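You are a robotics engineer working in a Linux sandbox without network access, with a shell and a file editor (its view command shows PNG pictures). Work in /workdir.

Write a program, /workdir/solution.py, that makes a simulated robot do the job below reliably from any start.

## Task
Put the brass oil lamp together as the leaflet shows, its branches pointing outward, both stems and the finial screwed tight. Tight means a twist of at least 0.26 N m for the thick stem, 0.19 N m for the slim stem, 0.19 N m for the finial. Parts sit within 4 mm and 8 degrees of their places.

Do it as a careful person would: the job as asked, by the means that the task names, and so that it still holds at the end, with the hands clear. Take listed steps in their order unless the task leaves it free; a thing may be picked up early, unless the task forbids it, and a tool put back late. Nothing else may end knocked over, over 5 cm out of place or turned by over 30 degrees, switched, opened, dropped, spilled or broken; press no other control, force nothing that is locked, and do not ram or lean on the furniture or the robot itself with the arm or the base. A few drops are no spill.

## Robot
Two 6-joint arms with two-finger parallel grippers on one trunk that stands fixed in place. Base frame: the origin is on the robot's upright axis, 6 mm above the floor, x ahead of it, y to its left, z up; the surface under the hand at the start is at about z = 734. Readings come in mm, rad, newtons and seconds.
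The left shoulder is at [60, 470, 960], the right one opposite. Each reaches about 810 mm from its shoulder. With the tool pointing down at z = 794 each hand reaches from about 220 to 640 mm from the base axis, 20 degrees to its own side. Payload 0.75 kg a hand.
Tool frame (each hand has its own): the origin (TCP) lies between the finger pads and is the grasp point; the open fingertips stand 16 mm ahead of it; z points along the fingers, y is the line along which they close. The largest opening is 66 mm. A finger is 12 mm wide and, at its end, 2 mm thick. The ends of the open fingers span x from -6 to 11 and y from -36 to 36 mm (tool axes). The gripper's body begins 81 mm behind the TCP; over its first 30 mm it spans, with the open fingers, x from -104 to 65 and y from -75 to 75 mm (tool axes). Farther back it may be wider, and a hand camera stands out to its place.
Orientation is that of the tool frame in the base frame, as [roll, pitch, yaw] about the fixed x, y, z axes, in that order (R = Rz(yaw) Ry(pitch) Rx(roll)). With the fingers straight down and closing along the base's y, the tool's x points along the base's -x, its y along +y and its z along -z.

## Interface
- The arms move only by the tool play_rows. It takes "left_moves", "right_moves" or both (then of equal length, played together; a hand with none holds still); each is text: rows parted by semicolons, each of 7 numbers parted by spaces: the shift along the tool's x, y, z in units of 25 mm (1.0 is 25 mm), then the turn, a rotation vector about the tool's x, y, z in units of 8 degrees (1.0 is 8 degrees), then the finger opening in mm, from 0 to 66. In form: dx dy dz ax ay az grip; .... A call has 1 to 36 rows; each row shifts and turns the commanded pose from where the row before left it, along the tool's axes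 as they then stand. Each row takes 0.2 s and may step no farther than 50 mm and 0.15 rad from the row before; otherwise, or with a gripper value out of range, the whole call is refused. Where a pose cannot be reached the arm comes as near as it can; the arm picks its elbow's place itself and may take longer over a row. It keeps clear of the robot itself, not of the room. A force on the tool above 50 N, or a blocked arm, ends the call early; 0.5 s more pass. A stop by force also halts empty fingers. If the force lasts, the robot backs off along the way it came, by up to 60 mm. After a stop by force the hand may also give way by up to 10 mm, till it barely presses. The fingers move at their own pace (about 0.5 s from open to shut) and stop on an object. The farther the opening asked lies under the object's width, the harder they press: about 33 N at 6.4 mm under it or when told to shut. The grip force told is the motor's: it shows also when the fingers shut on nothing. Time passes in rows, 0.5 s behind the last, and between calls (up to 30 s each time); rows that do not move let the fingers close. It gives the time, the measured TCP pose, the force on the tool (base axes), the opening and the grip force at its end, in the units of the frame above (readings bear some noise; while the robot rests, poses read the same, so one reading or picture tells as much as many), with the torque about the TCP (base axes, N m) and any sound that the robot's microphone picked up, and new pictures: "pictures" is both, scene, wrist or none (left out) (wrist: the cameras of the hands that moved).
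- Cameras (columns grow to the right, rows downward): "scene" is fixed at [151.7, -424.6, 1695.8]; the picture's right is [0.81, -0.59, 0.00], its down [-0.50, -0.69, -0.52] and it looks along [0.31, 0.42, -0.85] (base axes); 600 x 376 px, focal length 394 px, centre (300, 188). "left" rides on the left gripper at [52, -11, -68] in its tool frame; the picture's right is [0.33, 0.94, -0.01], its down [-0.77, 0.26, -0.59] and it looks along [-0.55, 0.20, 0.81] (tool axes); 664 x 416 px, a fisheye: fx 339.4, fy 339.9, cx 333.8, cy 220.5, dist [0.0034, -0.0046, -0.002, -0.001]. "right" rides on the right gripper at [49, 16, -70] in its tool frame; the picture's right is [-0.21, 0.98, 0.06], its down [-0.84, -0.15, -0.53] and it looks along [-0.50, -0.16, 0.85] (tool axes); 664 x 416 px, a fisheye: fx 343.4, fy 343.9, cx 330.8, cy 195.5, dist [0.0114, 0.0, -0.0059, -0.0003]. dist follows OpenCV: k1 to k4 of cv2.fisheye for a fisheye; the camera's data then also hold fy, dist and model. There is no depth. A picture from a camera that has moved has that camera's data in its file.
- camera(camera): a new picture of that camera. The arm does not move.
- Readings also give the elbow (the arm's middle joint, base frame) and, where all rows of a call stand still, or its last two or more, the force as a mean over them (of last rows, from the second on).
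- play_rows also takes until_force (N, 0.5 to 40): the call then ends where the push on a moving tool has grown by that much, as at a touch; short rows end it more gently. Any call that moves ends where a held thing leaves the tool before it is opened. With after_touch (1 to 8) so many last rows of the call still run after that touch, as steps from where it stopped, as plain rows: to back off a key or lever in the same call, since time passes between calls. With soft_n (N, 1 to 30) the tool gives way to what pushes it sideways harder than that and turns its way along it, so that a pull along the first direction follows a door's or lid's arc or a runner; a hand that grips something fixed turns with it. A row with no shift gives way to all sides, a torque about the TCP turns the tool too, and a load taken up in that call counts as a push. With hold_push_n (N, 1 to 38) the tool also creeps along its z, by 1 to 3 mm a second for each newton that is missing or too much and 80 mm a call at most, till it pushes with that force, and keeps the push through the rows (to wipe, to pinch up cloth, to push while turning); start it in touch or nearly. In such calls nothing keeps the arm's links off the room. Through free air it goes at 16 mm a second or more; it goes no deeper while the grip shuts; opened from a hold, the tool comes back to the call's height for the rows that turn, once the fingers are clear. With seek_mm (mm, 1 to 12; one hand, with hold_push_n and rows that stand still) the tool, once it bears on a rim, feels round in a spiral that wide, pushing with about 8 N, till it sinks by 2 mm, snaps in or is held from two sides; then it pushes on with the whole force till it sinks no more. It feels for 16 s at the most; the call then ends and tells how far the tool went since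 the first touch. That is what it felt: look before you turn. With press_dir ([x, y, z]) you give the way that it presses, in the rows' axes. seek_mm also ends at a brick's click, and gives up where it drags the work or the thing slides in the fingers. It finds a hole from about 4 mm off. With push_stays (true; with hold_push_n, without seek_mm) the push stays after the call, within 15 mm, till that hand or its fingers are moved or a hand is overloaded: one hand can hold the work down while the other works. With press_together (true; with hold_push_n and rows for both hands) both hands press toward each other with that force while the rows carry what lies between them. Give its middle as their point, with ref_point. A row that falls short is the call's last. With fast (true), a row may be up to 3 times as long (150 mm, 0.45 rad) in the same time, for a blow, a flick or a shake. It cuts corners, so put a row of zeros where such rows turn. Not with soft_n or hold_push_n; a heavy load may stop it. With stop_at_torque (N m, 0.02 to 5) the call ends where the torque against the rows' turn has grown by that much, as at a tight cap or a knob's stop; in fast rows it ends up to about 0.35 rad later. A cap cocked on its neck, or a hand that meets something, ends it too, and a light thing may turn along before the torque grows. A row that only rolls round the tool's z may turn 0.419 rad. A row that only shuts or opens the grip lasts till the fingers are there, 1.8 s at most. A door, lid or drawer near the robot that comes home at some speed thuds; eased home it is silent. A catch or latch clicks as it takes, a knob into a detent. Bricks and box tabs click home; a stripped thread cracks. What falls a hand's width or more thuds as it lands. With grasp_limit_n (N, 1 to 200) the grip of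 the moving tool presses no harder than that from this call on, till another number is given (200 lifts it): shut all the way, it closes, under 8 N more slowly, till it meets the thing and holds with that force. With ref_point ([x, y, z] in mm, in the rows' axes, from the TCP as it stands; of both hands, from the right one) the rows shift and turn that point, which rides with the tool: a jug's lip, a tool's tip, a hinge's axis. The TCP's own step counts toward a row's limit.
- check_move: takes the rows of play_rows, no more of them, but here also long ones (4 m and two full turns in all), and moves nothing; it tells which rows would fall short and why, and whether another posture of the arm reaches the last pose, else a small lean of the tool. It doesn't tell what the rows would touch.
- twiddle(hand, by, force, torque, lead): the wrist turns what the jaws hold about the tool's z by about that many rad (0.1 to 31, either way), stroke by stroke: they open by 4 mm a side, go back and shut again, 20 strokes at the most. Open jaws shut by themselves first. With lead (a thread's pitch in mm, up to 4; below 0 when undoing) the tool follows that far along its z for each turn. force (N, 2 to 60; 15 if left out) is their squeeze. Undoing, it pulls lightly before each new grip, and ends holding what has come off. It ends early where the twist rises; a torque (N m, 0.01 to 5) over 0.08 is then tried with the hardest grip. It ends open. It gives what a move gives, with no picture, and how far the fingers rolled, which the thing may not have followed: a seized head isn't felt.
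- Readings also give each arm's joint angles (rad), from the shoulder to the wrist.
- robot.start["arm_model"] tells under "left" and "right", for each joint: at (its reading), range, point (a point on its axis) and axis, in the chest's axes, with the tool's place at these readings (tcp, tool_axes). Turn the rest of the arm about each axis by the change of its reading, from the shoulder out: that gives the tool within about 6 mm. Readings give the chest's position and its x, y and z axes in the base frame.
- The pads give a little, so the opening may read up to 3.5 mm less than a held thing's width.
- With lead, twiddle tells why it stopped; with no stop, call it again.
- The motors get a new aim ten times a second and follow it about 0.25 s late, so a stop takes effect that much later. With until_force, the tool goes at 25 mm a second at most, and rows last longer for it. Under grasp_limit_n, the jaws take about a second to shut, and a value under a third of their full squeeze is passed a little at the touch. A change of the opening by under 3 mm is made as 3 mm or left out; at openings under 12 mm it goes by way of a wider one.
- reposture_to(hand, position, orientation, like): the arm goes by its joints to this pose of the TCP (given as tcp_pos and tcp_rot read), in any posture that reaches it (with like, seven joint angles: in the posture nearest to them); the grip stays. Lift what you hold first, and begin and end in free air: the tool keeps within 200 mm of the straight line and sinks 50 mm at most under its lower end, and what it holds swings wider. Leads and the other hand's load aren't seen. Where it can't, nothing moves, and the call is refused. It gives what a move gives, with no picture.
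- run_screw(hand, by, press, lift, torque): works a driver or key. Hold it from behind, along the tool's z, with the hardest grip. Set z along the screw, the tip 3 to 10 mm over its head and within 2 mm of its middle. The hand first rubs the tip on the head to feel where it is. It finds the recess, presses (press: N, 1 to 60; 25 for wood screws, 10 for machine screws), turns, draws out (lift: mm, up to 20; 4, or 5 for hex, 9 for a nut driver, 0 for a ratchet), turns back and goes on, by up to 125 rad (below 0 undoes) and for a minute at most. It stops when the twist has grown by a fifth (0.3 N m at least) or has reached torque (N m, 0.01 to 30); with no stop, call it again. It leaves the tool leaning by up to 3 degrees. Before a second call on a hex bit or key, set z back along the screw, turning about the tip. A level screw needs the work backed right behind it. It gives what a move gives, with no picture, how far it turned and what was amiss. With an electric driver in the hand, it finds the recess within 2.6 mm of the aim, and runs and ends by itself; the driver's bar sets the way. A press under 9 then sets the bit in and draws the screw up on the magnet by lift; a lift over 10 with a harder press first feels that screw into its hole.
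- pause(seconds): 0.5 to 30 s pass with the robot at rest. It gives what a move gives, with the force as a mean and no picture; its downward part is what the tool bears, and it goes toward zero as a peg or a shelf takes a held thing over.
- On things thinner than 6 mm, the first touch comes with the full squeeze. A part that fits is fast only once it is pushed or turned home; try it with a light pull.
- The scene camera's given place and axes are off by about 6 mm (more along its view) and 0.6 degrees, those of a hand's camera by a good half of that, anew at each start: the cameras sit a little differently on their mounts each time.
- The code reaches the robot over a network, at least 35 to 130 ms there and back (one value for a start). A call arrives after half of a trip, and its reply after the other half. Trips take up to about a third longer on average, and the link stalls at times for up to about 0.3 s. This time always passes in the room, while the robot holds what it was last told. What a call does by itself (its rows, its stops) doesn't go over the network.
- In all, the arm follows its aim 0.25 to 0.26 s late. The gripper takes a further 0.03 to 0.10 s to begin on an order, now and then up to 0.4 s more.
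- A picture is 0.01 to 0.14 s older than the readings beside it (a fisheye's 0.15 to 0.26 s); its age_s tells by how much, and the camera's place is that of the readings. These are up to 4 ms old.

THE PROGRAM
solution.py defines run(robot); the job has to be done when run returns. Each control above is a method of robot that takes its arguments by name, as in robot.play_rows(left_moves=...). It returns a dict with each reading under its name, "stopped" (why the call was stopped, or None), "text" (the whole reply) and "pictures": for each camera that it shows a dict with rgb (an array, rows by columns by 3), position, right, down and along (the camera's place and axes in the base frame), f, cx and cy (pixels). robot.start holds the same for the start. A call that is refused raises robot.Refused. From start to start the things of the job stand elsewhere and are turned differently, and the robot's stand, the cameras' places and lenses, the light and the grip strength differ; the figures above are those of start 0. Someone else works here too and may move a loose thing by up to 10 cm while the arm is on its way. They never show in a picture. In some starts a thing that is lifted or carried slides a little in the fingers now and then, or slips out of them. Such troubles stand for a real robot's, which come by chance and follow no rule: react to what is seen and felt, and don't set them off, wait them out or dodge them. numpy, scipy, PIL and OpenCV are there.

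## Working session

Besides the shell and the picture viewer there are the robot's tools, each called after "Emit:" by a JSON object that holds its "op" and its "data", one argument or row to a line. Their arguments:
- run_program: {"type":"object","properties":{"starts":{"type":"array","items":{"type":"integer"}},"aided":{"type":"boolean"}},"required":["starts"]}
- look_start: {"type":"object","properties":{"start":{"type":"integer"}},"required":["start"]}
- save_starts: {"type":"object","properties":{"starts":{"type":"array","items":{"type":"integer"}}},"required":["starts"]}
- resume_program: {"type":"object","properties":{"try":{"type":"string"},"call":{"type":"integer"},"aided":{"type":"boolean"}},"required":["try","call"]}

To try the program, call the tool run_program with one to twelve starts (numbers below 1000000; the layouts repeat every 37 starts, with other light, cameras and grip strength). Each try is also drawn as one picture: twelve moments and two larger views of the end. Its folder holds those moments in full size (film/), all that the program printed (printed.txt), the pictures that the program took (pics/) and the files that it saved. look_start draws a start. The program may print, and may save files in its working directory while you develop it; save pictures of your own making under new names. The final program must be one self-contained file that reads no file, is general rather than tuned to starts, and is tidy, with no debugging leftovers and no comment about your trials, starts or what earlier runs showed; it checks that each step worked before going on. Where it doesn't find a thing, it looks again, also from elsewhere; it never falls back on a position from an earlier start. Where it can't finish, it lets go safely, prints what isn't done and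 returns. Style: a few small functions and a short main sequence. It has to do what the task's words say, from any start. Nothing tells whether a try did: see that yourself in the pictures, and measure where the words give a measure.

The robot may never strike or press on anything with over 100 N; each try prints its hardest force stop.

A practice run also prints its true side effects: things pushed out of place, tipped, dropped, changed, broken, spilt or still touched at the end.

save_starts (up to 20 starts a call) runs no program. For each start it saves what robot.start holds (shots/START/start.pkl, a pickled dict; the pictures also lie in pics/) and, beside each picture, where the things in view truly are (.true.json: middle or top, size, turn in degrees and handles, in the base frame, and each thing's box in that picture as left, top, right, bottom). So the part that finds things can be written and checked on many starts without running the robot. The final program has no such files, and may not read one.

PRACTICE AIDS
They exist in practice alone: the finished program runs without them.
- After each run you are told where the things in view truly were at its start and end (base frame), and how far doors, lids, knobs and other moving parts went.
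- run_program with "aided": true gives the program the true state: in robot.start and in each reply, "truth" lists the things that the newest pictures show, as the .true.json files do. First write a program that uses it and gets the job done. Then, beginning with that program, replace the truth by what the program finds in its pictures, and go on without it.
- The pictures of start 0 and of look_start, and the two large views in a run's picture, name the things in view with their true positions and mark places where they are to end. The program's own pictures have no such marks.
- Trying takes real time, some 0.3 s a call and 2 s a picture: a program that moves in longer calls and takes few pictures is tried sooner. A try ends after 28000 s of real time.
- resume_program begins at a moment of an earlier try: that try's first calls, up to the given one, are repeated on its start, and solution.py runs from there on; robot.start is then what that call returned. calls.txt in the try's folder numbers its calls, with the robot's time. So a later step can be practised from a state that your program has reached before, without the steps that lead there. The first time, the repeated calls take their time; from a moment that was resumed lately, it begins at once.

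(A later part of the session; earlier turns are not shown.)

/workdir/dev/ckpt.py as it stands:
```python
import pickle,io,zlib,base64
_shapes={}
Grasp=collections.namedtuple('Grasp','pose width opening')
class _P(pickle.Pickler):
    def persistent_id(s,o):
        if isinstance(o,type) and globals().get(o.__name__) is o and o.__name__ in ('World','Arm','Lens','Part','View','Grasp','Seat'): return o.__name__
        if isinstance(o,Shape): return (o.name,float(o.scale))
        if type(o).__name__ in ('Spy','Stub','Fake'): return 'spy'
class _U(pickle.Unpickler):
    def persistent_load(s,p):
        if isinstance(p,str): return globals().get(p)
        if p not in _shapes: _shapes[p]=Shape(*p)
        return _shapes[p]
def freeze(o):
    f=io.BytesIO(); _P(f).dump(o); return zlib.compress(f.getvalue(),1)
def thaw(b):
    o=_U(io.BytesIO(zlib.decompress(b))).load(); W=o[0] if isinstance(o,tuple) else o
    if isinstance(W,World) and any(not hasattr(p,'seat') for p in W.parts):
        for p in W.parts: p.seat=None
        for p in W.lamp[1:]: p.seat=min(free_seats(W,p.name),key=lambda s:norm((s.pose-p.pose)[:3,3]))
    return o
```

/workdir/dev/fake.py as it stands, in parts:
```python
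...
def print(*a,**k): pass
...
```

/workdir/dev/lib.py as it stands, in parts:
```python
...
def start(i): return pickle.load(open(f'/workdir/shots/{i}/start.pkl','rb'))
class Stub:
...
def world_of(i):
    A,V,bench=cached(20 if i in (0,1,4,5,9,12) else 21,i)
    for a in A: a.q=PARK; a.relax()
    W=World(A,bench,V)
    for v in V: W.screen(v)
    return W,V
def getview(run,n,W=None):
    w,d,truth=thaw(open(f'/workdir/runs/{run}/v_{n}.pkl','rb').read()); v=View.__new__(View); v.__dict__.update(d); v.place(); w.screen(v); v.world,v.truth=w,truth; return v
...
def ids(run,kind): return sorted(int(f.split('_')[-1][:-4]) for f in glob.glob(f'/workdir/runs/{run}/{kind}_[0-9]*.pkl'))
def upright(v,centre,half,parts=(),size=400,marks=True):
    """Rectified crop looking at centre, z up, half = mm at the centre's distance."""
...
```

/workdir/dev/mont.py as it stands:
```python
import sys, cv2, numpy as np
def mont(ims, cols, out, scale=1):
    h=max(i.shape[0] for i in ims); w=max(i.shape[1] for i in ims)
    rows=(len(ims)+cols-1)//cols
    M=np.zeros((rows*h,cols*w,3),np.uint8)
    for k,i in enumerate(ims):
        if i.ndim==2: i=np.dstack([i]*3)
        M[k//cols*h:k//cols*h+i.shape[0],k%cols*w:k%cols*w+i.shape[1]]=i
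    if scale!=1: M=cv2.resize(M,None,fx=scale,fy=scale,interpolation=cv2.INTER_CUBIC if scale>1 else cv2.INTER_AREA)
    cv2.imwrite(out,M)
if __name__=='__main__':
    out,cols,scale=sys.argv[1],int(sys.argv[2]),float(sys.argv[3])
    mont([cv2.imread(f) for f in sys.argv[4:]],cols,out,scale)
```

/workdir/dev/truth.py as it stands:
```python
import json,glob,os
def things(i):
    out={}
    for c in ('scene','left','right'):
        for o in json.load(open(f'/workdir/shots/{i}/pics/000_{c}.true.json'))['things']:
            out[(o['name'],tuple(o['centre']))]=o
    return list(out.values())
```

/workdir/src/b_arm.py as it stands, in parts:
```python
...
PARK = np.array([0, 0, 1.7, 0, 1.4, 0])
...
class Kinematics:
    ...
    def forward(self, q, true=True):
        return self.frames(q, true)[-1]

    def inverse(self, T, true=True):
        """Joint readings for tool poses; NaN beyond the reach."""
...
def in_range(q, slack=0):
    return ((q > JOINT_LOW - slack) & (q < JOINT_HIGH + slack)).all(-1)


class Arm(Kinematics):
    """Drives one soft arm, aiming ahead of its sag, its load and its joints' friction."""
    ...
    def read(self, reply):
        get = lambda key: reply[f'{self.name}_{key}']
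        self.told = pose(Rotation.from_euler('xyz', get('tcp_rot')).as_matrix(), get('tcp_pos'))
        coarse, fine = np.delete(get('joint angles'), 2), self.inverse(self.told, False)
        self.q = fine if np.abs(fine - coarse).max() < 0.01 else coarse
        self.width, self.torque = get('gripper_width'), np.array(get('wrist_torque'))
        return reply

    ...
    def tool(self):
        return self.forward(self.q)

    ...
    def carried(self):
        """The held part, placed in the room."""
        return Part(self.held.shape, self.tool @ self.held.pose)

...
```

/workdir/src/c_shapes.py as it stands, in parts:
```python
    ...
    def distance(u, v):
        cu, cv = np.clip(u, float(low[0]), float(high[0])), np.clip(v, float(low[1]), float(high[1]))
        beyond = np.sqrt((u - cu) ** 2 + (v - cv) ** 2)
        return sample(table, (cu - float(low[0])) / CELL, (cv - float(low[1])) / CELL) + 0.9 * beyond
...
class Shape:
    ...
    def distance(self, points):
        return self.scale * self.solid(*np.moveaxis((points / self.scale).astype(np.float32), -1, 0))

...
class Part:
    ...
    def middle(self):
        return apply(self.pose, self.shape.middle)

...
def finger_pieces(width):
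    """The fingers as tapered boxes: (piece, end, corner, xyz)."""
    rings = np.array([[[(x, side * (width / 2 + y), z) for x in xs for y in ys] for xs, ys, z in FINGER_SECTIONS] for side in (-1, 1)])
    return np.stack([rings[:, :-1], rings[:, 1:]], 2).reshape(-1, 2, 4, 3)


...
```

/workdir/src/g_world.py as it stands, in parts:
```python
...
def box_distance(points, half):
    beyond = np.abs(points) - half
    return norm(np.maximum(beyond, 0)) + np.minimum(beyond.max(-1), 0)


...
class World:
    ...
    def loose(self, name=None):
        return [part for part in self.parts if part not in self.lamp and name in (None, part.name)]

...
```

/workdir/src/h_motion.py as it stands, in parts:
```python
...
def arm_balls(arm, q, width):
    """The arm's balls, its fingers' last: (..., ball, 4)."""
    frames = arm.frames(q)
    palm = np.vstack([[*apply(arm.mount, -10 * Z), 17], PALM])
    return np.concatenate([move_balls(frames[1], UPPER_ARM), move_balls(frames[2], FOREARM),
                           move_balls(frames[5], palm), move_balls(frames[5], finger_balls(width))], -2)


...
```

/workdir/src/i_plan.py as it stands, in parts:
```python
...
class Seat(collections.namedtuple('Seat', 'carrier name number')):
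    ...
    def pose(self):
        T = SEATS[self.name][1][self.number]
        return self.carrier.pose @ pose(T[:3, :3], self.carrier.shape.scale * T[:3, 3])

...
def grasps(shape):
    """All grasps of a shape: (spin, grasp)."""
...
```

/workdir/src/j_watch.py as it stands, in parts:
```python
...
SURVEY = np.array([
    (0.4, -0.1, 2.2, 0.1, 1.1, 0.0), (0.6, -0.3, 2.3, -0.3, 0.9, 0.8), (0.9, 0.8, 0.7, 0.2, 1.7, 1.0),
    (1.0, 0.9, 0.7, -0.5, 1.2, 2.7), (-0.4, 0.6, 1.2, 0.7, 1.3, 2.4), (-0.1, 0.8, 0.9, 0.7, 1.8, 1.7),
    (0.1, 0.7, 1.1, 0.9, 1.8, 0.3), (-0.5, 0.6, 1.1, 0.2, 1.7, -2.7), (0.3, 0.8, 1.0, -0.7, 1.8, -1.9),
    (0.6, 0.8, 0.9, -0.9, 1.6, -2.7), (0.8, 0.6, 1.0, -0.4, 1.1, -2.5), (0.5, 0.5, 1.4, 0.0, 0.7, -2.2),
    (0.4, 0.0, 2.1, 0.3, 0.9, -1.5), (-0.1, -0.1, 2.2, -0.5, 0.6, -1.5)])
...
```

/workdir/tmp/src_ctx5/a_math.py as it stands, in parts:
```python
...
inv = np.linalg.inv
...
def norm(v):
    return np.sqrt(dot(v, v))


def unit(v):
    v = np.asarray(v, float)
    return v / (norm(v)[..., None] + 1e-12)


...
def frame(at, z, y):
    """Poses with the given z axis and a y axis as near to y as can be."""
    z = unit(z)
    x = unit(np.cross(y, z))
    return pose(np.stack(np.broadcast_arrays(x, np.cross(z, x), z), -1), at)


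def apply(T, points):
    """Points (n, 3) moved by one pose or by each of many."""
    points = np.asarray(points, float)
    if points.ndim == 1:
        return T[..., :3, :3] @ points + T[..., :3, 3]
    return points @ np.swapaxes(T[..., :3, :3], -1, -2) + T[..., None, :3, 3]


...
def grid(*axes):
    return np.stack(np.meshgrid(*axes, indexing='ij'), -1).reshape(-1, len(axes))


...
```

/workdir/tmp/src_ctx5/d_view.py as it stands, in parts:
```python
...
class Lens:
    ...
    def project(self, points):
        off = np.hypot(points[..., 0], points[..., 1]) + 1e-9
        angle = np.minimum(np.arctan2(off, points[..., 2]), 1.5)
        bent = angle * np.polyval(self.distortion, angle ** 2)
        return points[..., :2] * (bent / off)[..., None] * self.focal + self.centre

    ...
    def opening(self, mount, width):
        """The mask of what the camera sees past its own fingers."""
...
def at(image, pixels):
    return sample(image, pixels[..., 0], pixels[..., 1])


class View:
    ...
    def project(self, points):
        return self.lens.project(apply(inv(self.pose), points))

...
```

View /workdir/tmp/sf.png

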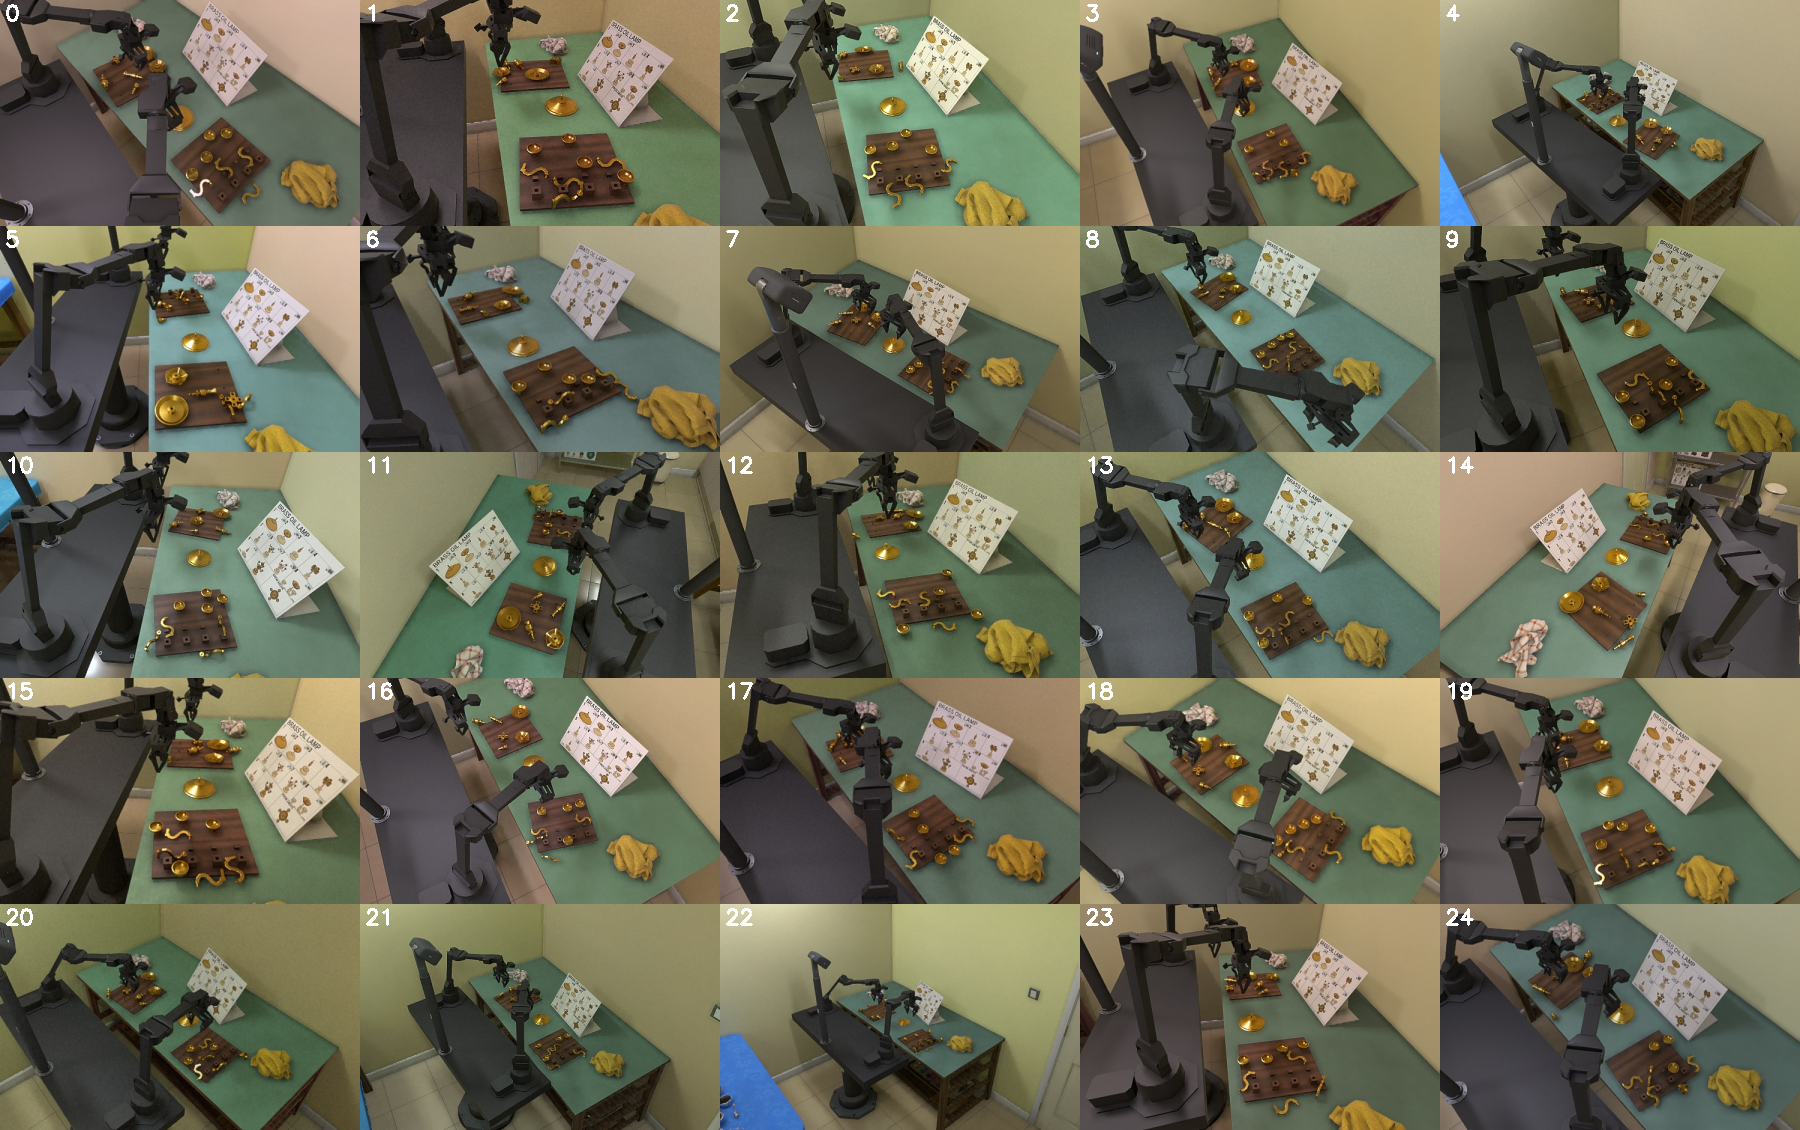

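```bash
cd /workdir/dev; cat > t1.py <<'E'
from lib import *
ims=[]
for i in range(18):
    W,V=world_of(i)
    xs,ys=np.arange(100,1150,5),np.arange(-1150,1150,5); cells=grid(xs,ys,[W.height])
    g=sum(at(v.table,v.project(cells))>0 for v in V).reshape(len(xs),-1); o=sum(at(v.open,v.project(cells))>0 for v in V).reshape(len(xs),-1)
    green=g>0.4*o
    lab,n=ndimage.label(ndimage.binary_opening(green,iterations=1)); big=lab==np.bincount(lab.ravel())[1:].argmax()+1
    c,(w,h),ang=cv2.minAreaRect(cells[big.ravel()][:,:2].astype(np.float32))
    B=cv2.boxPoints((c,(w,h),ang)); B=B[np.lexsort((B[:,0],B[:,1]<0))]
    dev=[norm((v.tool-v.arm.forward(q))[:3,3]) for v,q in zip(V,list(SURVEY)*2)]
    print(i,B.round().ravel(),'boards mid %.0f'%W.boards[:,1,3].mean(),'maxy part %.0f'%max(p.middle[1] for p in thaw(open(f'../tmp/world_{i}.pkl','rb').read()).parts),'dev',np.argmax(dev),round(max(dev)),'start y %.0f'%arm_balls(W.arms[0],Arm('left',Stub(start(i))).q,66)[:,1].max())
    im=np.dstack([(o==0)*150,green*200,big*80]).astype(np.uint8)[::-1,::-1]; ims.append(im)
mont(ims,4,'../tmp/sf.png',.8)
a=W.arms[0]; P=[PARK,*SURVEY,PARK]
for p,q in zip(P,P[1:]):
    b=arm_balls(a,np.linspace(p,q,15),66); print((b[...,1]+b[...,3]).max().round(),(b[...,0]+b[...,3]).max().round(),end=' | ')
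E
python3 t1.py
```

```text
0 [ 210.  839. 1005.  906.  344. -751. 1138. -684.] boards mid 64 maxy part 497 dev 5 6 start y 468
1 [ 287.  768. 1086.  761.  273. -834. 1073. -841.] boards mid -32 maxy part 375 dev 22 6 start y 468
2 [ 363.  819. 1158.  736.  195. -779.  990. -863.] boards mid -4 maxy part 450 dev 23 9 start y 470
3 [ 319.  844. 1120.  787.  207. -750. 1008. -806.] boards mid 38 maxy part 442 dev 22 6 start y 469
4 [ 415.  808. 1211.  716.  232. -781. 1028. -873.] boards mid 16 maxy part 427 dev 17 7 start y 470
5 [ 201.  794. 1000.  873.  361. -821. 1159. -742.] boards mid -3 maxy part 441 dev 3 7 start y 472
6 [ 357.  787. 1160.  773.  329. -834. 1132. -848.] boards mid -19 maxy part 385 dev 16 6 start y 470
7 [ 248.  878. 1054.  862.  216. -736. 1022. -752.] boards mid 53 maxy part 460 dev 22 8 start y 470
8 [ 233.  790. 1036.  860.  373. -834. 1176. -764.] boards mid 5 maxy part 413 dev 4 6 start y 468
9 [ 359.  697. 1166.  661.  286. -924. 1094. -961.] boards mid -129 maxy part 296 dev 7 54 start y 471
10 [ 248.  820. 1054.  855.  317. -792. 1123. -757.] boards mid 41 maxy part 460 dev 5 6 start y 469
11 [ 227.  810. 1025.  877.  361. -775. 1159. -708.] boards mid 27 maxy part 402 dev 19 6 start y 467
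12 [ 303.  815. 1102.  758.  189. -778.  988. -835.] boards mid 25 maxy part 440 dev 9 9 start y 472
13 [ 361.  803. 1168.  772.  297. -824. 1104. -856.] boards mid -15 maxy part 401 dev 22 7 start y 471
14 [ 271.  894. 1067.  955.  391. -694. 1187. -634.] boards mid 114 maxy part 524 dev 23 7 start y 471
15 [ 188.  919.  990.  976.  302. -705. 1104. -648.] boards mid 127 maxy part 499 dev 8 7 start y 471
16 [ 331.  755. 1131.  767.  356. -866. 1156. -854.] boards mid -52 maxy part 397 dev 3 6 start y 470
17 [ 370.  858. 1166.  778.  208. -746. 1003. -827.] boards mid 38 maxy part 496 dev 18 5 start y 467
557.0 533.0 | 557.0 426.0 | 557.0 510.0 | 557.0 521.0 | 707.0 680.0 | 707.0 655.0 | 564.0 655.0 | 756.0 665.0 | 756.0 642.0 | 557.0 632.0 | 557.0 630.0 | 557.0 595.0 | 557.0 595.0 | 611.0 473.0 | 611.0 533.0 | 
```

View /workdir/tmp/sf.png

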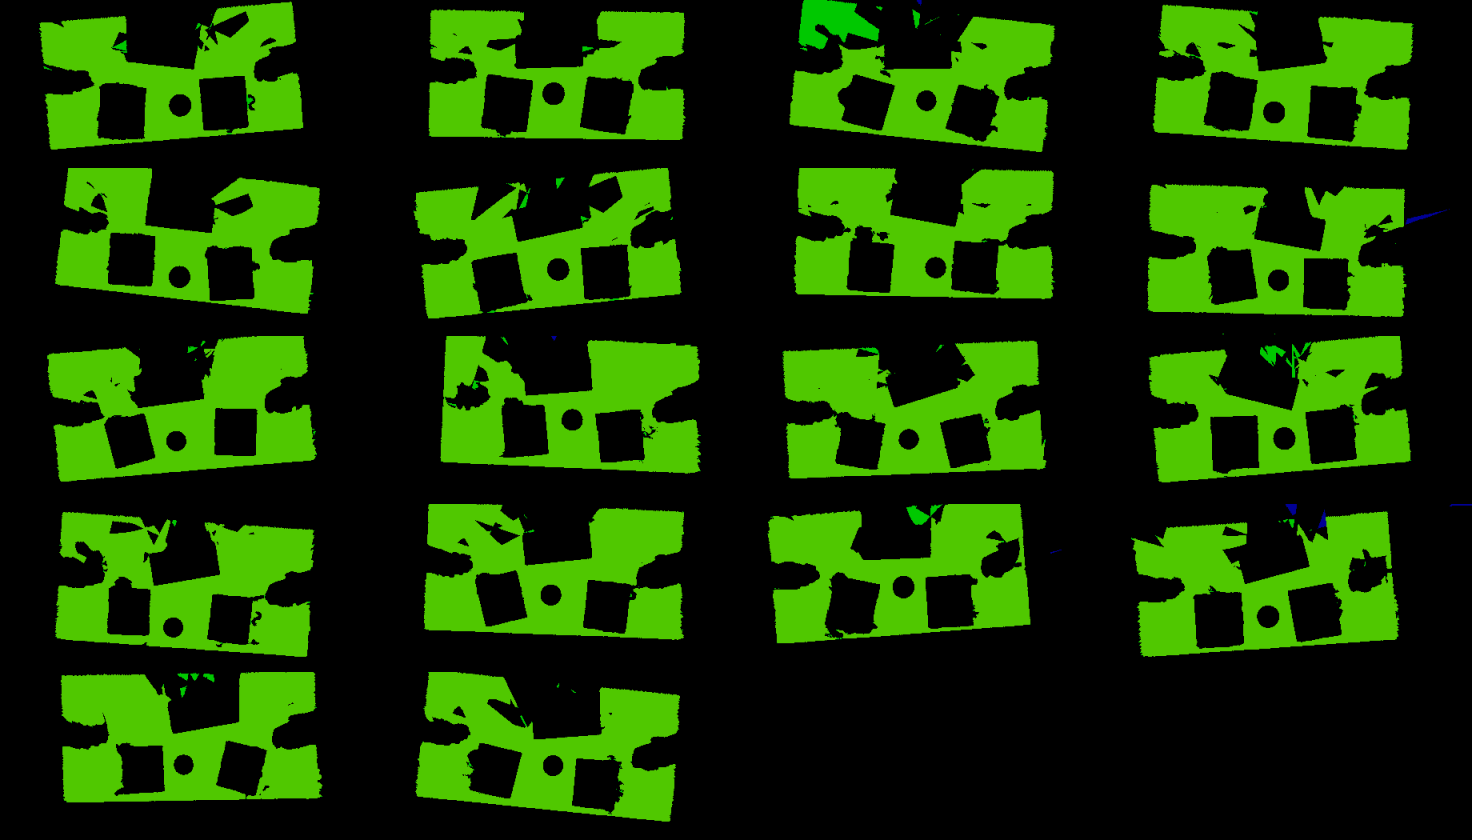

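```bash
cd /workdir/dev; cat > t1.py <<'E'
from lib import *
A=[Arm(h,Stub(start(0))) for h in ('left','right')]
C=grid(np.arange(300,721,60),np.arange(0,601,60),[760])
def cover(q):
    out=[]
    for a,s in zip(A,(1,-1)):
        cam=a.forward(q)@a.mount; P=C*[1,s,1]; d=P-cam[:3,3]
        out.append(((at(OP[a.name],a.lens.project(apply(inv(cam),P)))>0)&(norm(d)<480))[:,None]*np.c_[unit(d),np.ones(len(d))])
    return np.array(out)
OP={a.name:a.lens.opening(a.mount,66) for a in A}
def score(cs):
    cs=np.array(cs); n=cs[...,3].sum(0); spread=n-norm(cs[...,:3].sum(0))**2/np.maximum(n,1)
    return np.log(spread+.3).mean(),n,spread
def ext(p,q):
    b=arm_balls(A[0],np.linspace(p,q,12),66)[:,1:]; return (b[...,1]+b[...,3]).max(),(b[...,0]+b[...,3]).max(),(b[:,4:,2]-b[:,4:,3]).min()
S=SURVEY.copy(); cs=[cover(q) for q in S]; s,n,sp=score(cs); print(s); print(n[0].reshape(8,-1)); print(sp[0].reshape(8,-1).round(1))
P=[PARK,*S,PARK]; print(np.array([ext(p,q) for p,q in zip(P,P[1:])]).T.round())
S[4,0]=S[7,0]=-.05; S[13,0]=0; cs=[cover(q) for q in S]; best=score(cs)[0]; print(best)
rng=np.random.default_rng(0)
for it in range(6000):
    k=(4,7,13)[it%3]; q=(S[k]+rng.normal(0,.15,6)*(rng.random(6)<.6)).round(1); P=[PARK,*S,PARK]
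    if not in_range(q): continue
    c=list(cs); c[k]=cover(q); s=score(c)[0]
    if s>best:
        e=np.array([ext(P[k],q),ext(q,P[k+2])])
        if e[:,0].max()<580 and e[:,1].max()<670 and e[:,2].min()>895: best=s; S[k]=q; cs=c
s,n,sp=score(cs); print(s,S[[4,7,13]]); print(n[0].reshape(8,-1)); print(sp[0].reshape(8,-1).round(1))
P=[PARK,*S,PARK]; print(np.array([ext(p,q) for p,q in zip(P,P[1:])]).T.round())
E
python3 t1.py; cd ..; sed -n '/^== 88/,/^== 2/p' runs/029_start1/printed.txt | sed 's/  */ /g' | cut -c1-130 | grep -v ">>"
```

```text
0.6489991992984574
[[ 4.  4.  5.  5.  6.  4.  4.  6.  6.  3.  4.]
 [ 6.  5.  6.  5.  5.  6. 10.  8.  7.  7.  6.]
 [ 6.  5.  6.  6.  6.  7.  9.  8.  7.  7.  6.]
 [ 6.  7.  7.  7.  5.  6.  8.  7.  7.  7.  6.]
 [ 5.  6.  7.  8.  7.  8.  6.  6.  7.  6.  4.]
 [ 5.  5.  7.  8.  9. 11.  7.  6.  6.  4.  4.]
 [ 5.  5.  6.  6.  7.  8.  7.  6.  4.  5.  5.]
 [ 4.  5.  3.  3.  4.  3.  5.  4.  4.  4.  3.]]
[[1.1 0.9 1.3 1.4 1.7 1.2 1.2 2.1 2.2 0.6 1.4]
 [1.5 1.2 1.5 1.5 1.4 1.7 3.9 2.8 2.6 2.5 2.1]
 [1.6 1.2 1.3 2.2 2.2 1.8 3.2 2.7 2.5 2.7 2.2]
 [1.6 2.2 2.4 2.6 2.  2.3 3.  2.5 2.6 2.5 2.1]
 [1.2 1.7 2.2 2.8 2.6 3.3 1.8 2.3 2.5 1.8 1.3]
 [1.1 1.2 1.9 2.2 2.9 3.8 2.9 2.7 2.1 1.3 1.2]
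 [0.9 1.  1.3 1.3 2.2 2.2 2.5 2.  1.2 1.4 1.3]
 [0.6 0.8 0.2 0.4 1.1 0.9 1.6 1.  1.1 1.  0.5]]
[[551. 563. 563. 460. 711. 711. 568. 759. 759. 495. 475. 493. 516. 612. 612.]
 [534. 427. 510. 518. 681. 659. 659. 668. 641. 636. 633. 598. 598. 474. 534.]
 [895. 895. 933. 892. 881. 918. 920. 919. 884. 892. 929. 898. 896. 892. 917.]]
0.5299782174915714
0.5795845458190679 [[-0.05  0.6   1.2   0.7   1.3   2.4 ]
 [-0.05  0.6   1.1   0.2   1.7  -2.7 ]
 [-0.1  -0.3   2.4  -0.1   0.7  -1.5 ]]
[[ 4.  4.  5.  5.  8.  6.  6.  4.  5.  5.  3.]
 [ 6.  5.  6.  8.  8.  9. 10.  9.  7.  7.  4.]
 [ 6.  5.  6.  8.  9.  8.  9.  8.  7.  7.  3.]
 [ 6.  8.  9. 10.  8.  8.  8.  7.  6.  5.  5.]
 [ 5.  7.  9. 10.  9.  9.  7.  5.  5.  4.  3.]
 [ 5.  6.  9. 10. 10. 12.  5.  3.  4.  3.  3.]
 [ 5.  6.  8.  8.  8.  8.  7.  5.  4.  3.  3.]
 [ 4.  5.  4.  4.  4.  2.  3.  2.  3.  3.  3.]]
[[1.1 0.9 1.3 1.4 2.2 1.8 1.8 1.  1.4 1.3 0.7]
 [1.5 1.2 1.5 2.5 2.6 3.  3.5 2.7 2.3 2.  1. ]
 [1.6 1.2 1.3 3.  3.3 2.2 2.9 2.3 2.1 2.1 0.6]
 [1.6 2.6 3.4 3.7 3.2 3.3 2.8 2.2 1.9 1.4 1.2]
 [1.2 2.2 3.2 3.9 3.1 3.5 2.1 1.7 1.5 1.  0.7]
 [1.1 1.7 2.9 3.3 3.1 3.9 1.6 0.6 1.1 0.8 0.7]
 [0.9 1.5 2.3 2.4 2.4 2.  1.7 1.  0.8 0.6 0.6]
 [0.6 0.8 0.5 0.7 0.9 0.1 0.4 0.2 0.6 0.5 0.5]]
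[[551. 563. 563. 460. 538. 568. 568. 546. 546. 495. 475. 493. 516. 579. 579.]
 [534. 427. 510. 518. 659. 659. 659. 660. 632. 636. 633. 598. 598. 442. 534.]
 [895. 895. 933. 892. 881. 918. 920. 919. 884. 892. 929. 898. 896. 896. 898.]]
== 88 foot t=142 real=134
94 confirm <foot [560.6 -13.6 776.1] tilt 0.0> 0.93 0.89
98 confirm <foot [560.7 -13.5 776.2] tilt 0.0> 0.94 0.87
106 creep -3.3,0.9,1.7 -0.0,0.0,0.2
107 seize left <foot [560.7 -13.5 776.2] tilt 0.0> width 7.6 7.6 tool z [ 0.85 -0.18 -0.5 ] at [-2. 1. 57.]
foot: stopped in row 8 (left hand): the held thing left the tool; the commanded pose is now the measured one; trying again
 at 108 ['place_foot', 'slide', 'follow', 'play']
== 108 foot t=189 real=169
129 foot [0.84] <foot [541.1 -4.4 777.1] tilt 1.3> 5127
135 confirm <foot [540.1 -3.7 776. ] tilt 0.0> 0.92 0.83
139 confirm <foot [540.4 -3.9 776.1] tilt 0.0> 0.93 0.87
147 creep -0.3,3.6,2.6 0.0,-0.0,-0.2
148 seize left <foot [540.4 -3.9 776.1] tilt 0.0> width 7.6 7.6 tool z [ 0.07 -0.86 -0.5 ] at [ 2. 1. 57.]
foot: stopped in row 15 (left hand): the held thing left the tool; the commanded pose is now the measured one; trying again
 at 149 ['place_foot', 'slide', 'follow', 'play']
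== 149 foot t=262 real=228
171 foot [0.91 0.9 ] <foot [485.7 40.7 776.8] tilt 0.6> 7007
177 confirm <foot [485.8 41.9 776.2] tilt 0.0> 0.93 0.88
180 confirm <foot [485.9 41.9 776. ] tilt 0.0> 0.95 0.89
187 creep -1.8,2.0,3.3 0.7,0.4,0.6
188 seize left <foot [485.9 41.9 776. ] tilt 0.0> width 7.6 7.6 tool z [ 0. -0.34 -0.94] at [ 0. 3. 56.]
== 192 foot t=337 real=297
198 confirm <foot [386. 75.7 776.4] tilt 0.0> 0.92 0.88
== 198 drip dish t=346 real=305
204 confirm <drip dish [513.2 239.1 766.4] tilt 0.0> 0.91 0.81
208 confirm <drip dish [513. 238.9 766.5] tilt 0.0> 0.92 0.77
216 creep -1.2,0.4,3.0 -0.1,-0.4,-0.1
217 seize left <drip dish [513. 238.9 766.5] tilt 0.0> width 29.1 27.6 tool z [-0. -0. -1.] at [-1. -1. 24.]
230 in hand [-1.43 0.73 0.29 -0. 0. -0. ] off [-1.91 1.46 47.4 0. -0. ] like 0.84 0.90 lamp [385.21 77.3 744.67]
236 creep 0.6,-1.5,3.3 0.0,0.1,-1.1
245 sunk [ 0.1 0.18 -0.86] lean 1
249 in hand [ 0.08 -0.52 -0.22 -0.01 -0. -0.01] off [ 0.11 -0.65 0.01 -0. -0.01] like 0.78 0.73 lamp [385.54 76.67 744.03]
260 inspect drip dish [ 0.73 -0.92 0.1 0. -0. 0. ] 0.81 lamp [385.2 75.82 744.13]
== 260 thick stem t=465 real=422
```

```bash
cd /workdir/dev; cat > t1.py <<'E'
from lib import *
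for n in (108,149,896):
    W=thaw(open(f'../runs/029_start1/t_{n}.pkl','rb').read()); a=W.arms[0]; print(n,a.width,a.tool[:3,3],a.held and a.carried())
def tr(run,name,ns=None):
    last=None
    for n in ns or ids(run,'v'):
        t=[(o['centre'],o['yaw'],o['tilt']) for o in thaw(open(f'../runs/{run}/v_{n}.pkl','rb').read())[2] or [] if name in o['name']]
        if t and t!=last: print(' ',n,t); last=t
tr('029_start1','hub',[n for n in ids('029_start1','v') if n>800])
tr('029_start4','thick',[n for n in ids('029_start4','v') if n<240])
tr('029_start5','branch',[n for n in ids('029_start5','v') if 360<n<400 or 450<n<480 or 757<n<770])
E
python3 t1.py | cut -c1-200; sed -n '/^== 200/,/seize/p' ../runs/029_start4/printed.txt | sed 's/  */ /g' | cut -c1-130;  sed -n '/^== 757/,/seize/p' ../runs/029_start5/printed.txt | sed 's/  */ /g' | cut -c1-130
```

```text
108 0.0 [507.53  12.96 796.22] None
149 0.0 [429.79  39.17 797.07] None
896 0.0 [555.2  303.9  841.23] <branch [539.1 297.4 813.5] tilt 7.9>
  816 [([387.0, 77.0, 871.0], 171.0, 0)]
  91 [([396.0, -255.0, 768.0], -20.0, 90)]
  113 [([396.0, -266.0, 768.0], -18.0, 90)]
  361 [([669.0, -392.0, 765.0], -136.0, 5), ([450.0, 375.0, 769.0], -135.0, 8), ([412.0, 444.0, 755.0], 94.0, 90), ([602.0, -411.0, 769.0], 110.0, 8)]
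  388 [([669.0, -392.0, 765.0], -136.0, 5), ([450.0, 375.0, 769.0], -135.0, 8), ([412.0, 444.0, 755.0], 94.0, 90), ([547.0, -567.0, 812.0], 91.0, 8)]
  399 [([669.0, -392.0, 765.0], -136.0, 5), ([450.0, 375.0, 769.0], -135.0, 8), ([412.0, 444.0, 755.0], 94.0, 90), ([545.0, -565.0, 756.0], 91.0, 8)]
  453 [([709.0, -414.0, 745.0], -119.0, 90), ([450.0, 375.0, 769.0], -135.0, 8), ([412.0, 444.0, 755.0], 94.0, 90), ([545.0, -565.0, 756.0], 91.0, 8)]
  456 [([709.0, -414.0, 745.0], -119.0, 90), ([450.0, 375.0, 769.0], -135.0, 8), ([412.0, 444.0, 755.0], 94.0, 90), ([545.0, -565.0, 756.0], 91.0, 8), ([433.0, 332.0, 759.0], 101.0, 0)]
  463 [([709.0, -414.0, 745.0], -119.0, 90), ([450.0, 375.0, 769.0], -135.0, 8), ([412.0, 444.0, 755.0], 94.0, 90), ([545.0, -565.0, 756.0], 91.0, 8)]
  466 [([709.0, -414.0, 745.0], -119.0, 90), ([450.0, 375.0, 769.0], -135.0, 8), ([412.0, 444.0, 755.0], 94.0, 90), ([545.0, -565.0, 756.0], 91.0, 8), ([433.0, 332.0, 759.0], 101.0, 0)]
  760 [([709.0, -414.0, 745.0], -119.0, 90), ([377.0, -32.0, 874.0], 103.0, 2), ([412.0, 444.0, 755.0], 94.0, 90), ([405.0, -150.0, 874.0], -77.0, 2)]
  767 [([709.0, -414.0, 745.0], -119.0, 90), ([377.0, -32.0, 874.0], 103.0, 2), ([412.0, 444.0, 755.0], 94.0, 90), ([405.0, -150.0, 874.0], -77.0, 2), ([433.0, 332.0, 759.0], 101.0, 0)]
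== 200 thick stem t=318 real=332
206 confirm <thick stem [ 401.4 -253.5 767.6] tilt 89.4> -0.48 -0.57
thick stem: the thick stem is not where it was; trying again
 at 206 ['mount', 'fetch', 'examine', 'confirm']
== 206 thick stem t=329 real=340
224 thick stem [0.94 0.94] <thick stem [ 396.9 -267.2 768.3] tilt 89.7> 2003
230 confirm <thick stem [ 396.1 -267.5 767.9] tilt 89.6> 0.96 0.93
233 confirm <thick stem [ 396.7 -267.6 768.2] tilt 89.5> 0.95 0.87
242 creep -1.1,-2.3,2.1 0.2,-0.2,0.6
243 seize right <thick stem [ 396.7 -267.6 768.2] tilt 89.5> width 36.0 35.6 tool z [ 0.33 0.69 -0.64] at [-4. 0. 35.]
== 757 branch t=1226 real=1337
764 confirm <branch [ 674.1 -394.9 768. ] tilt 6.0> -0.36 -0.41
branch: the branch is not where it was; trying again
 at 764 ['mount', 'fetch', 'examine', 'confirm']
== 764 branch t=1244 real=1351
782 branch [0.97 0.97] <branch [ 705.2 -420.8 744.7] tilt 90.7> 2543
789 confirm <branch [414.3 440.3 756. ] tilt 91.2> 0.96 0.96
792 confirm <branch [414.2 440.3 756.1] tilt 91.2> 0.97 0.95
800 creep 0.7,0.8,4.3 0.8,0.4,2.0
801 seize left <branch [414.2 440.3 756.1] tilt 91.2> width 12.0 11.6 tool z [-0.14 -0.32 -0.94] at [ 66. 11. -10.]
```

View /workdir/runs/029_start4/film.png

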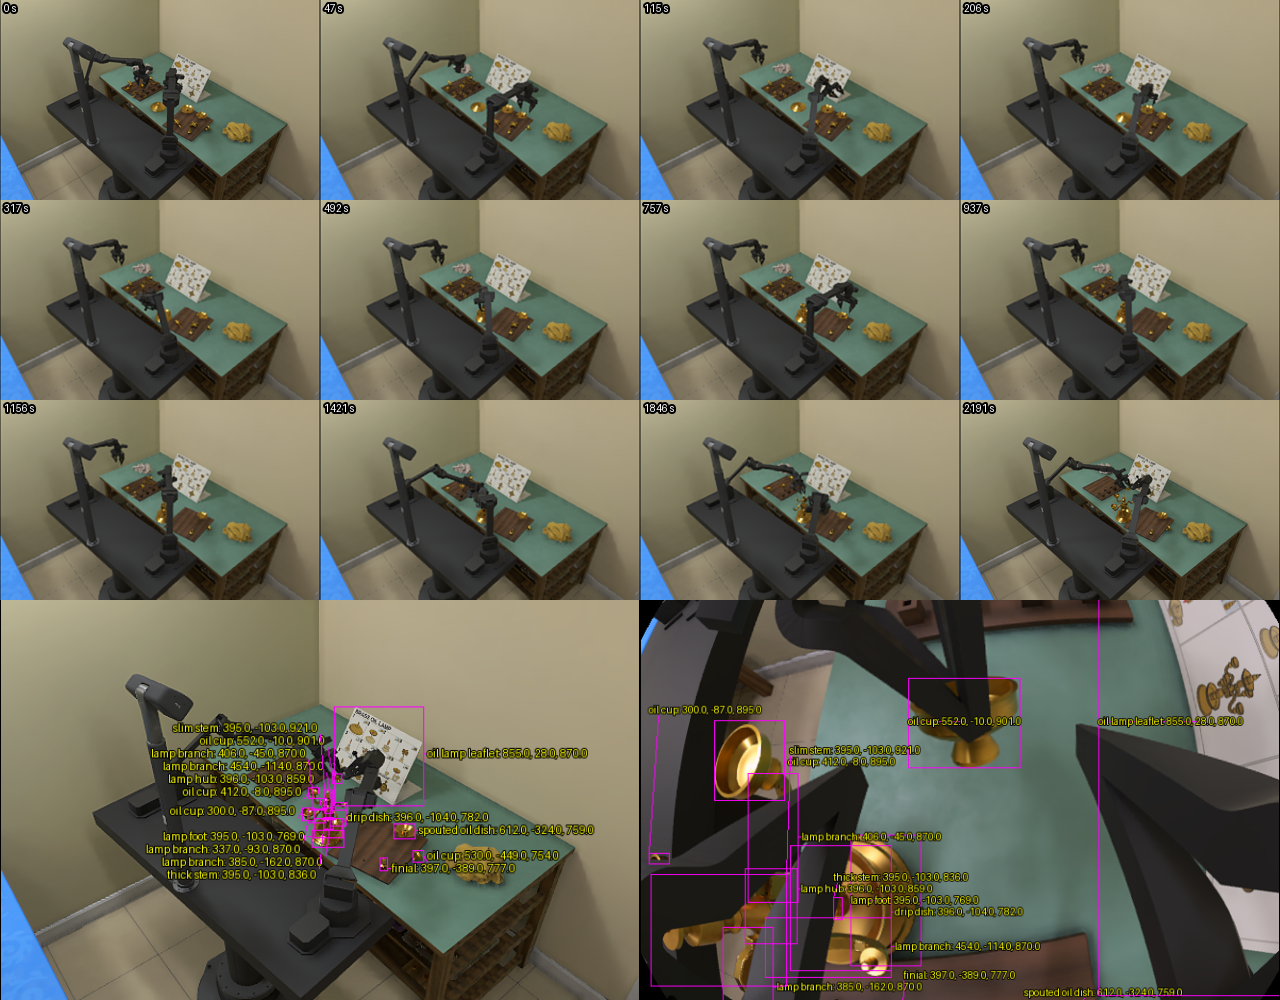

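```bash
cd /workdir/dev; cat > t1.py <<'E'
from lib import *
run='029_start4'
print([n for n in ids(run,'v') if 1023<n<1100]); ims=[]
for n in [n for n in ids(run,'v') if 1023<n<1066]:
    v=getview(run,n); W=v.world; p=min(W.loose('branch'),key=lambda p:norm(p.middle-[700,285,756]))
    im=upright(v,p.middle,70,[p],400); ims.append(im)
    C=frame(v.eye,p.middle-v.eye,-Z+.01*X); f=200*norm(p.middle-v.eye)/70
    for T,h in W.boxes:
        P=apply(inv(C)@T,grid([-h[0],h[0]],[-h[1],h[1]],[h[2]]))
        if (P[:,2]>20).all(): cv2.polylines(im,[(P[[0,1,3,2],:2]/P[[0,1,3,2],2:]*f+200).astype(np.int32)],True,(0,255,0))
mont(ims,3,'../tmp/sf.png')
W=thaw(open(f'../runs/{run}/c_200.pkl','rb').read()); print(W.site,W.lamp[0])
E
python3 t1.py; cd ..; sed -n '/^== 1023/,/^== 1221/p' runs/029_start4/printed.txt | sed 's/  */ /g; s/lamp \[.*//' | cut -c1-130; grep -B2 "sunk" runs/029_start4/printed.txt | head -16 | sed 's/  */ /g; s/lamp \[.*//' | cut -c1-130
```

```text
[1027, 1030, 1034, 1049, 1052, 1056, 1071, 1074, 1077, 1091, 1094, 1098]
[ 402.   -100.    743.74] <foot [ 398.5 -101.7  767.9] tilt 0.1>
== 1023 branch t=1644 real=2005
1030 confirm <branch [700.6 285.3 756. ] tilt 88.7> 0.93 0.86
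1034 confirm <branch [700.4 285.2 756.3] tilt 89.0> 0.95 0.94
1042 creep -0.2,-0.9,7.8 3.3,-1.9,7.6
1043 seize left <branch [700.4 285.2 756.3] tilt 89.0> width 0.0 11.3 tool z [ 0.24 -0.3 -0.92] at [13. 10. 17.]
branch: the fingers missed the branch; trying again
 at 1046 ['mount', 'fetch', 'pick', 'seize', 'close_on']
== 1046 branch t=1686 real=2045
1052 confirm <branch [701.6 283.5 756.4] tilt 88.4> 0.9 0.88
1056 confirm <branch [701.5 283.5 756.6] tilt 88.4> 0.93 0.95
1064 creep 2.5,-0.8,10.9 5.9,-1.8,10.7
1065 seize left <branch [701.5 283.5 756.6] tilt 88.4> width 0.0 11.3 tool z [ 0.35 -0.04 -0.93] at [24. 10. 16.]
branch: the fingers missed the branch; trying again
 at 1068 ['mount', 'fetch', 'pick', 'seize', 'close_on']
== 1068 branch t=1717 real=2075
1074 confirm <branch [704. 288. 756.8] tilt 89.6> 0.97 0.93
1077 confirm <branch [704.2 288.1 756. ] tilt 89.1> 0.98 0.95
1085 creep 1.0,-4.2,13.8 5.8,-1.9,6.8
1086 seize left <branch [704.2 288.1 756. ] tilt 89.1> width 9.6 11.3 tool z [ 0.64 0.14 -0.76] at [32. 10. 8.]
1094 confirm <branch [479.6 62.2 909. ] tilt 55.4> 0.97 0.94
1098 confirm <branch [479.4 61.9 909.3] tilt 55.5> 0.97 0.65
1107 creep 0.1,-3.4,0.1 0.9,-0.2,-0.3
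1108 seize right <branch [479.4 61.9 909.3] tilt 55.5> width 12.4 11.3 tool z [-0.18 0.98 -0.1 ] at [ 17. -11. 17.]
1123 in hand [ 1.19 -0.84 0.53 -0.01 0.01 0. ] off [-0.31 3.12 42.93 -0.02 -0. ] like 0.74 0.67 
1130 creep -0.2,0.3,0.3 0.0,-0.1,-0.8
1137 sunk [ 0.28 -0.99 6.37] lean 90
1141 in hand [ 0.02 0.08 -0.6 -0.01 -0.02 -0.01] off [ 0.13 -2.45 6.01 -0.01 -0.01] like 0.92 0.00 
1147 in hand [ 0.11 0.14 -0.3 -0.01 -0. -0. ] off [ 0.23 -2.97 4.97 -0.02 -0.02] like 0.94 0.00 
1157 in hand [ 0.04 -0.39 1.44 0. 0.04 0.01] off [ 2.62 0.87 44.3 0.01 0.01] like 0.73 0.75 
1163 creep 0.6,0.0,1.0 0.7,0.0,-0.5
1169 sunk [ 0.87 -0.09 6.74] lean 91
1173 in hand [-0.02 -0.24 -0.79 -0.01 -0.04 -0.01] off [ 0.11 -1.88 6.26 -0.03 -0.01] like 0.95 0.00 
1179 in hand [ 0.16 0.03 -0.25 -0.01 -0. 0. ] off [ 0.16 -2.55 5.43 -0.03 -0.01] like 0.95 0.00 
1189 in hand [-0.28 -0.08 0.85 -0. 0.04 0.01] off [ 0.4 1.17 43.09 0. 0.01] like 0.75 0.72 
1195 creep 0.2,0.5,1.5 -0.0,0.4,-0.2
1198 sunk [ 1.56 -0.6 10.11] lean 92
1202 in hand [ 0.37 -0. -0.14 -0.01 -0.03 0. ] off [ 0.15 -1.13 9.59 -0.04 0.01] like 0.94 0.00 
1210 in hand [ 0.13 0.07 -0.79 -0.01 -0.02 -0.01] off [ 0.32 -2.38 -0.34 -0.04 -0.02] like 0.94 0.00 
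1221 inspect branch [ 0.41 -0.35 -0.02 0.01 -0.01 -0.01] 0.92 
== 1221 cup t=1932 real=2396
146 in hand [ 0.27 0.58 0.53 0.01 -0.01 -0. ] off [-0.06 1.55 45.29 -0. -0.01] like 0.78 0.83 
152 creep 0.7,0.6,2.2 0.9,0.6,1.2
154 sunk [ 2.02 1.77 28.07] lean 11
--
170 in hand [ 0.48 0.14 -0.34 0.01 -0.01 0.01] off [ 1.52 -0.98 47.22 -0. -0.01] like 0.88 0.85 
178 creep 0.1,-1.1,2.2 0.4,0.2,1.0
186 sunk [-0.36 0.91 0.27] lean 11
--
254 in hand [ 1.77 0.24 -0.36 0. -0.03 -0. ] off [ 0.86 -0.07 27.71 -0.01 -0.03] like 0.94 0.62 
259 creep 1.2,0.3,3.6 2.3,1.0,1.9
261 sunk [2.45 1.93 9.81] lean 39
--
275 in hand [ 0.08 -0.38 -1.75 0.01 -0. -0.01] off [-0.48 -0.44 28.04 -0.01 0. ] like 0.94 0.00 
282 creep 1.1,0.3,3.1 0.5,0.2,0.2
285 sunk [-0.19 0.23 4.82] lean 39
--
```

View /workdir/tmp/sf.png

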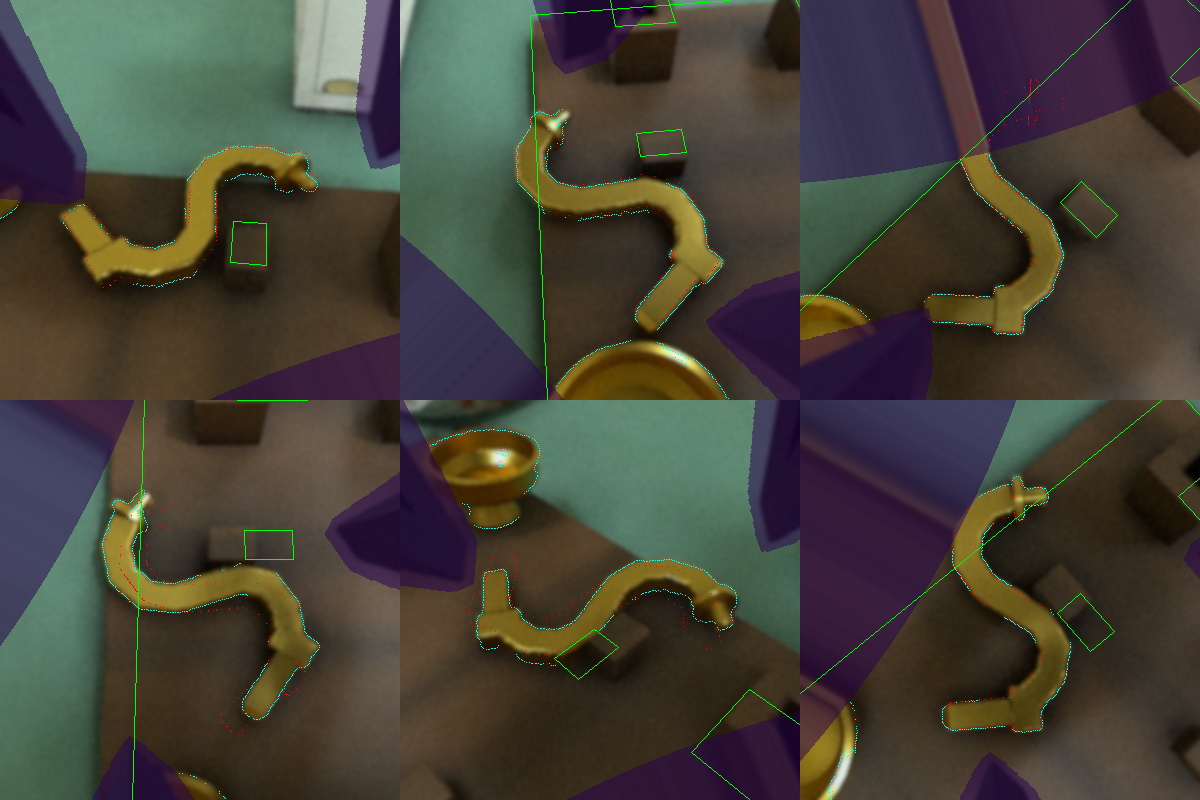

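```bash
cd /workdir/dev; cat > t1.py <<'E'
from lib import *
run='029_start4'
for n,at_ in ((1034,[13,10,17]),(1056,[24,10,16]),(1077,[32,10,8])):
    v=getview(run,n); W=v.world; p=min(W.loose('branch'),key=lambda p:norm(p.middle-[700,285,756])); a=W.arms[0]
    G=grasps(p.shape)[0]; T=p.pose@G.pose; e=norm(G.pose[:,:3,3]-at_)+20*norm((T-a.tool)[:,:3,:3].reshape(-1,9))
    for k in np.argsort(e)[:2]:
        g=G[k]; b=arm_balls(a,a.inverse(T[k]),g.opening); gap=W.distance(b[:,:3],[p])-b[:,3]
        pts=np.concatenate([np.linspace(np.linspace(*e_[:,[i,j]].transpose(1,0,2),9)[:,0],np.linspace(*e_[:,[i,j]].transpose(1,0,2),9)[:,1],30).reshape(-1,3) for e_ in finger_pieces(g.opening) for i,j in ((0,1),(1,3),(3,2),(2,0))])
        P=apply(T[k],pts); d=np.min([box_distance(apply(inv(B),P),h) for B,h in W.boxes[:8]],0); db=np.min([box_distance(apply(inv(B),b[:,:3]),h) for B,h in W.boxes[:8]],0)-b[:,3]
        print(n,'open %.0f'%g.opening,'ball gap %.1f'%gap.min(),'to block %.1f'%db.min(),'box gap %.1f'%d.min(),pts[d.argmin()],'cups',min(c.distance(P).min() for c in W.loose('cup')).round(1),'foreign',W.distance(b[:-46,:3]).min(),a.inverse(T[k]),a.width)
E
python3 t1.py
```

```text
1034 open 29 ball gap -0.7 to block -0.6 box gap -0.8 [ 8.   14.91 16.  ] cups 10.3 foreign 0.5443760534467685 [0.2  1.08 0.82 0.29 0.98 2.35] 66.0
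1034 open 21 ball gap -0.6 to block -0.1 box gap -0.4 [ 9.97 15.25  9.79] cups 13.9 foreign 0.9681988953902732 [0.2  1.08 0.82 0.29 0.98 2.35] 66.0
1056 open 29 ball gap -0.5 to block -0.5 box gap -0.4 [-0.02 15.01  5.66] cups 29.5 foreign 0.6438295005208585 [ 0.33  1.09  0.79 -0.13  0.94 -2.74] 66.0
1056 open 21 ball gap -4.4 to block -4.4 box gap -4.1 [-3.95 10.94  7.72] cups 33.0 foreign -1.9450985476019866 [ 0.33  1.09  0.79 -0.13  0.94 -2.74] 66.0
1077 open 21 ball gap -0.6 to block -0.2 box gap -1.2 [ 15.21 -11.42  -6.76] cups 29.3 foreign 0.4059991346955343 [ 0.4   1.04  1.04 -0.78  0.63  1.21] 66.0
1077 open 29 ball gap -0.7 to block 1.0 box gap -0.7 [ 15.21 -15.42  -6.76] cups 26.2 foreign 0.2939493949510137 [ 0.4   1.04  1.04 -0.78  0.63  1.21] 66.0
```

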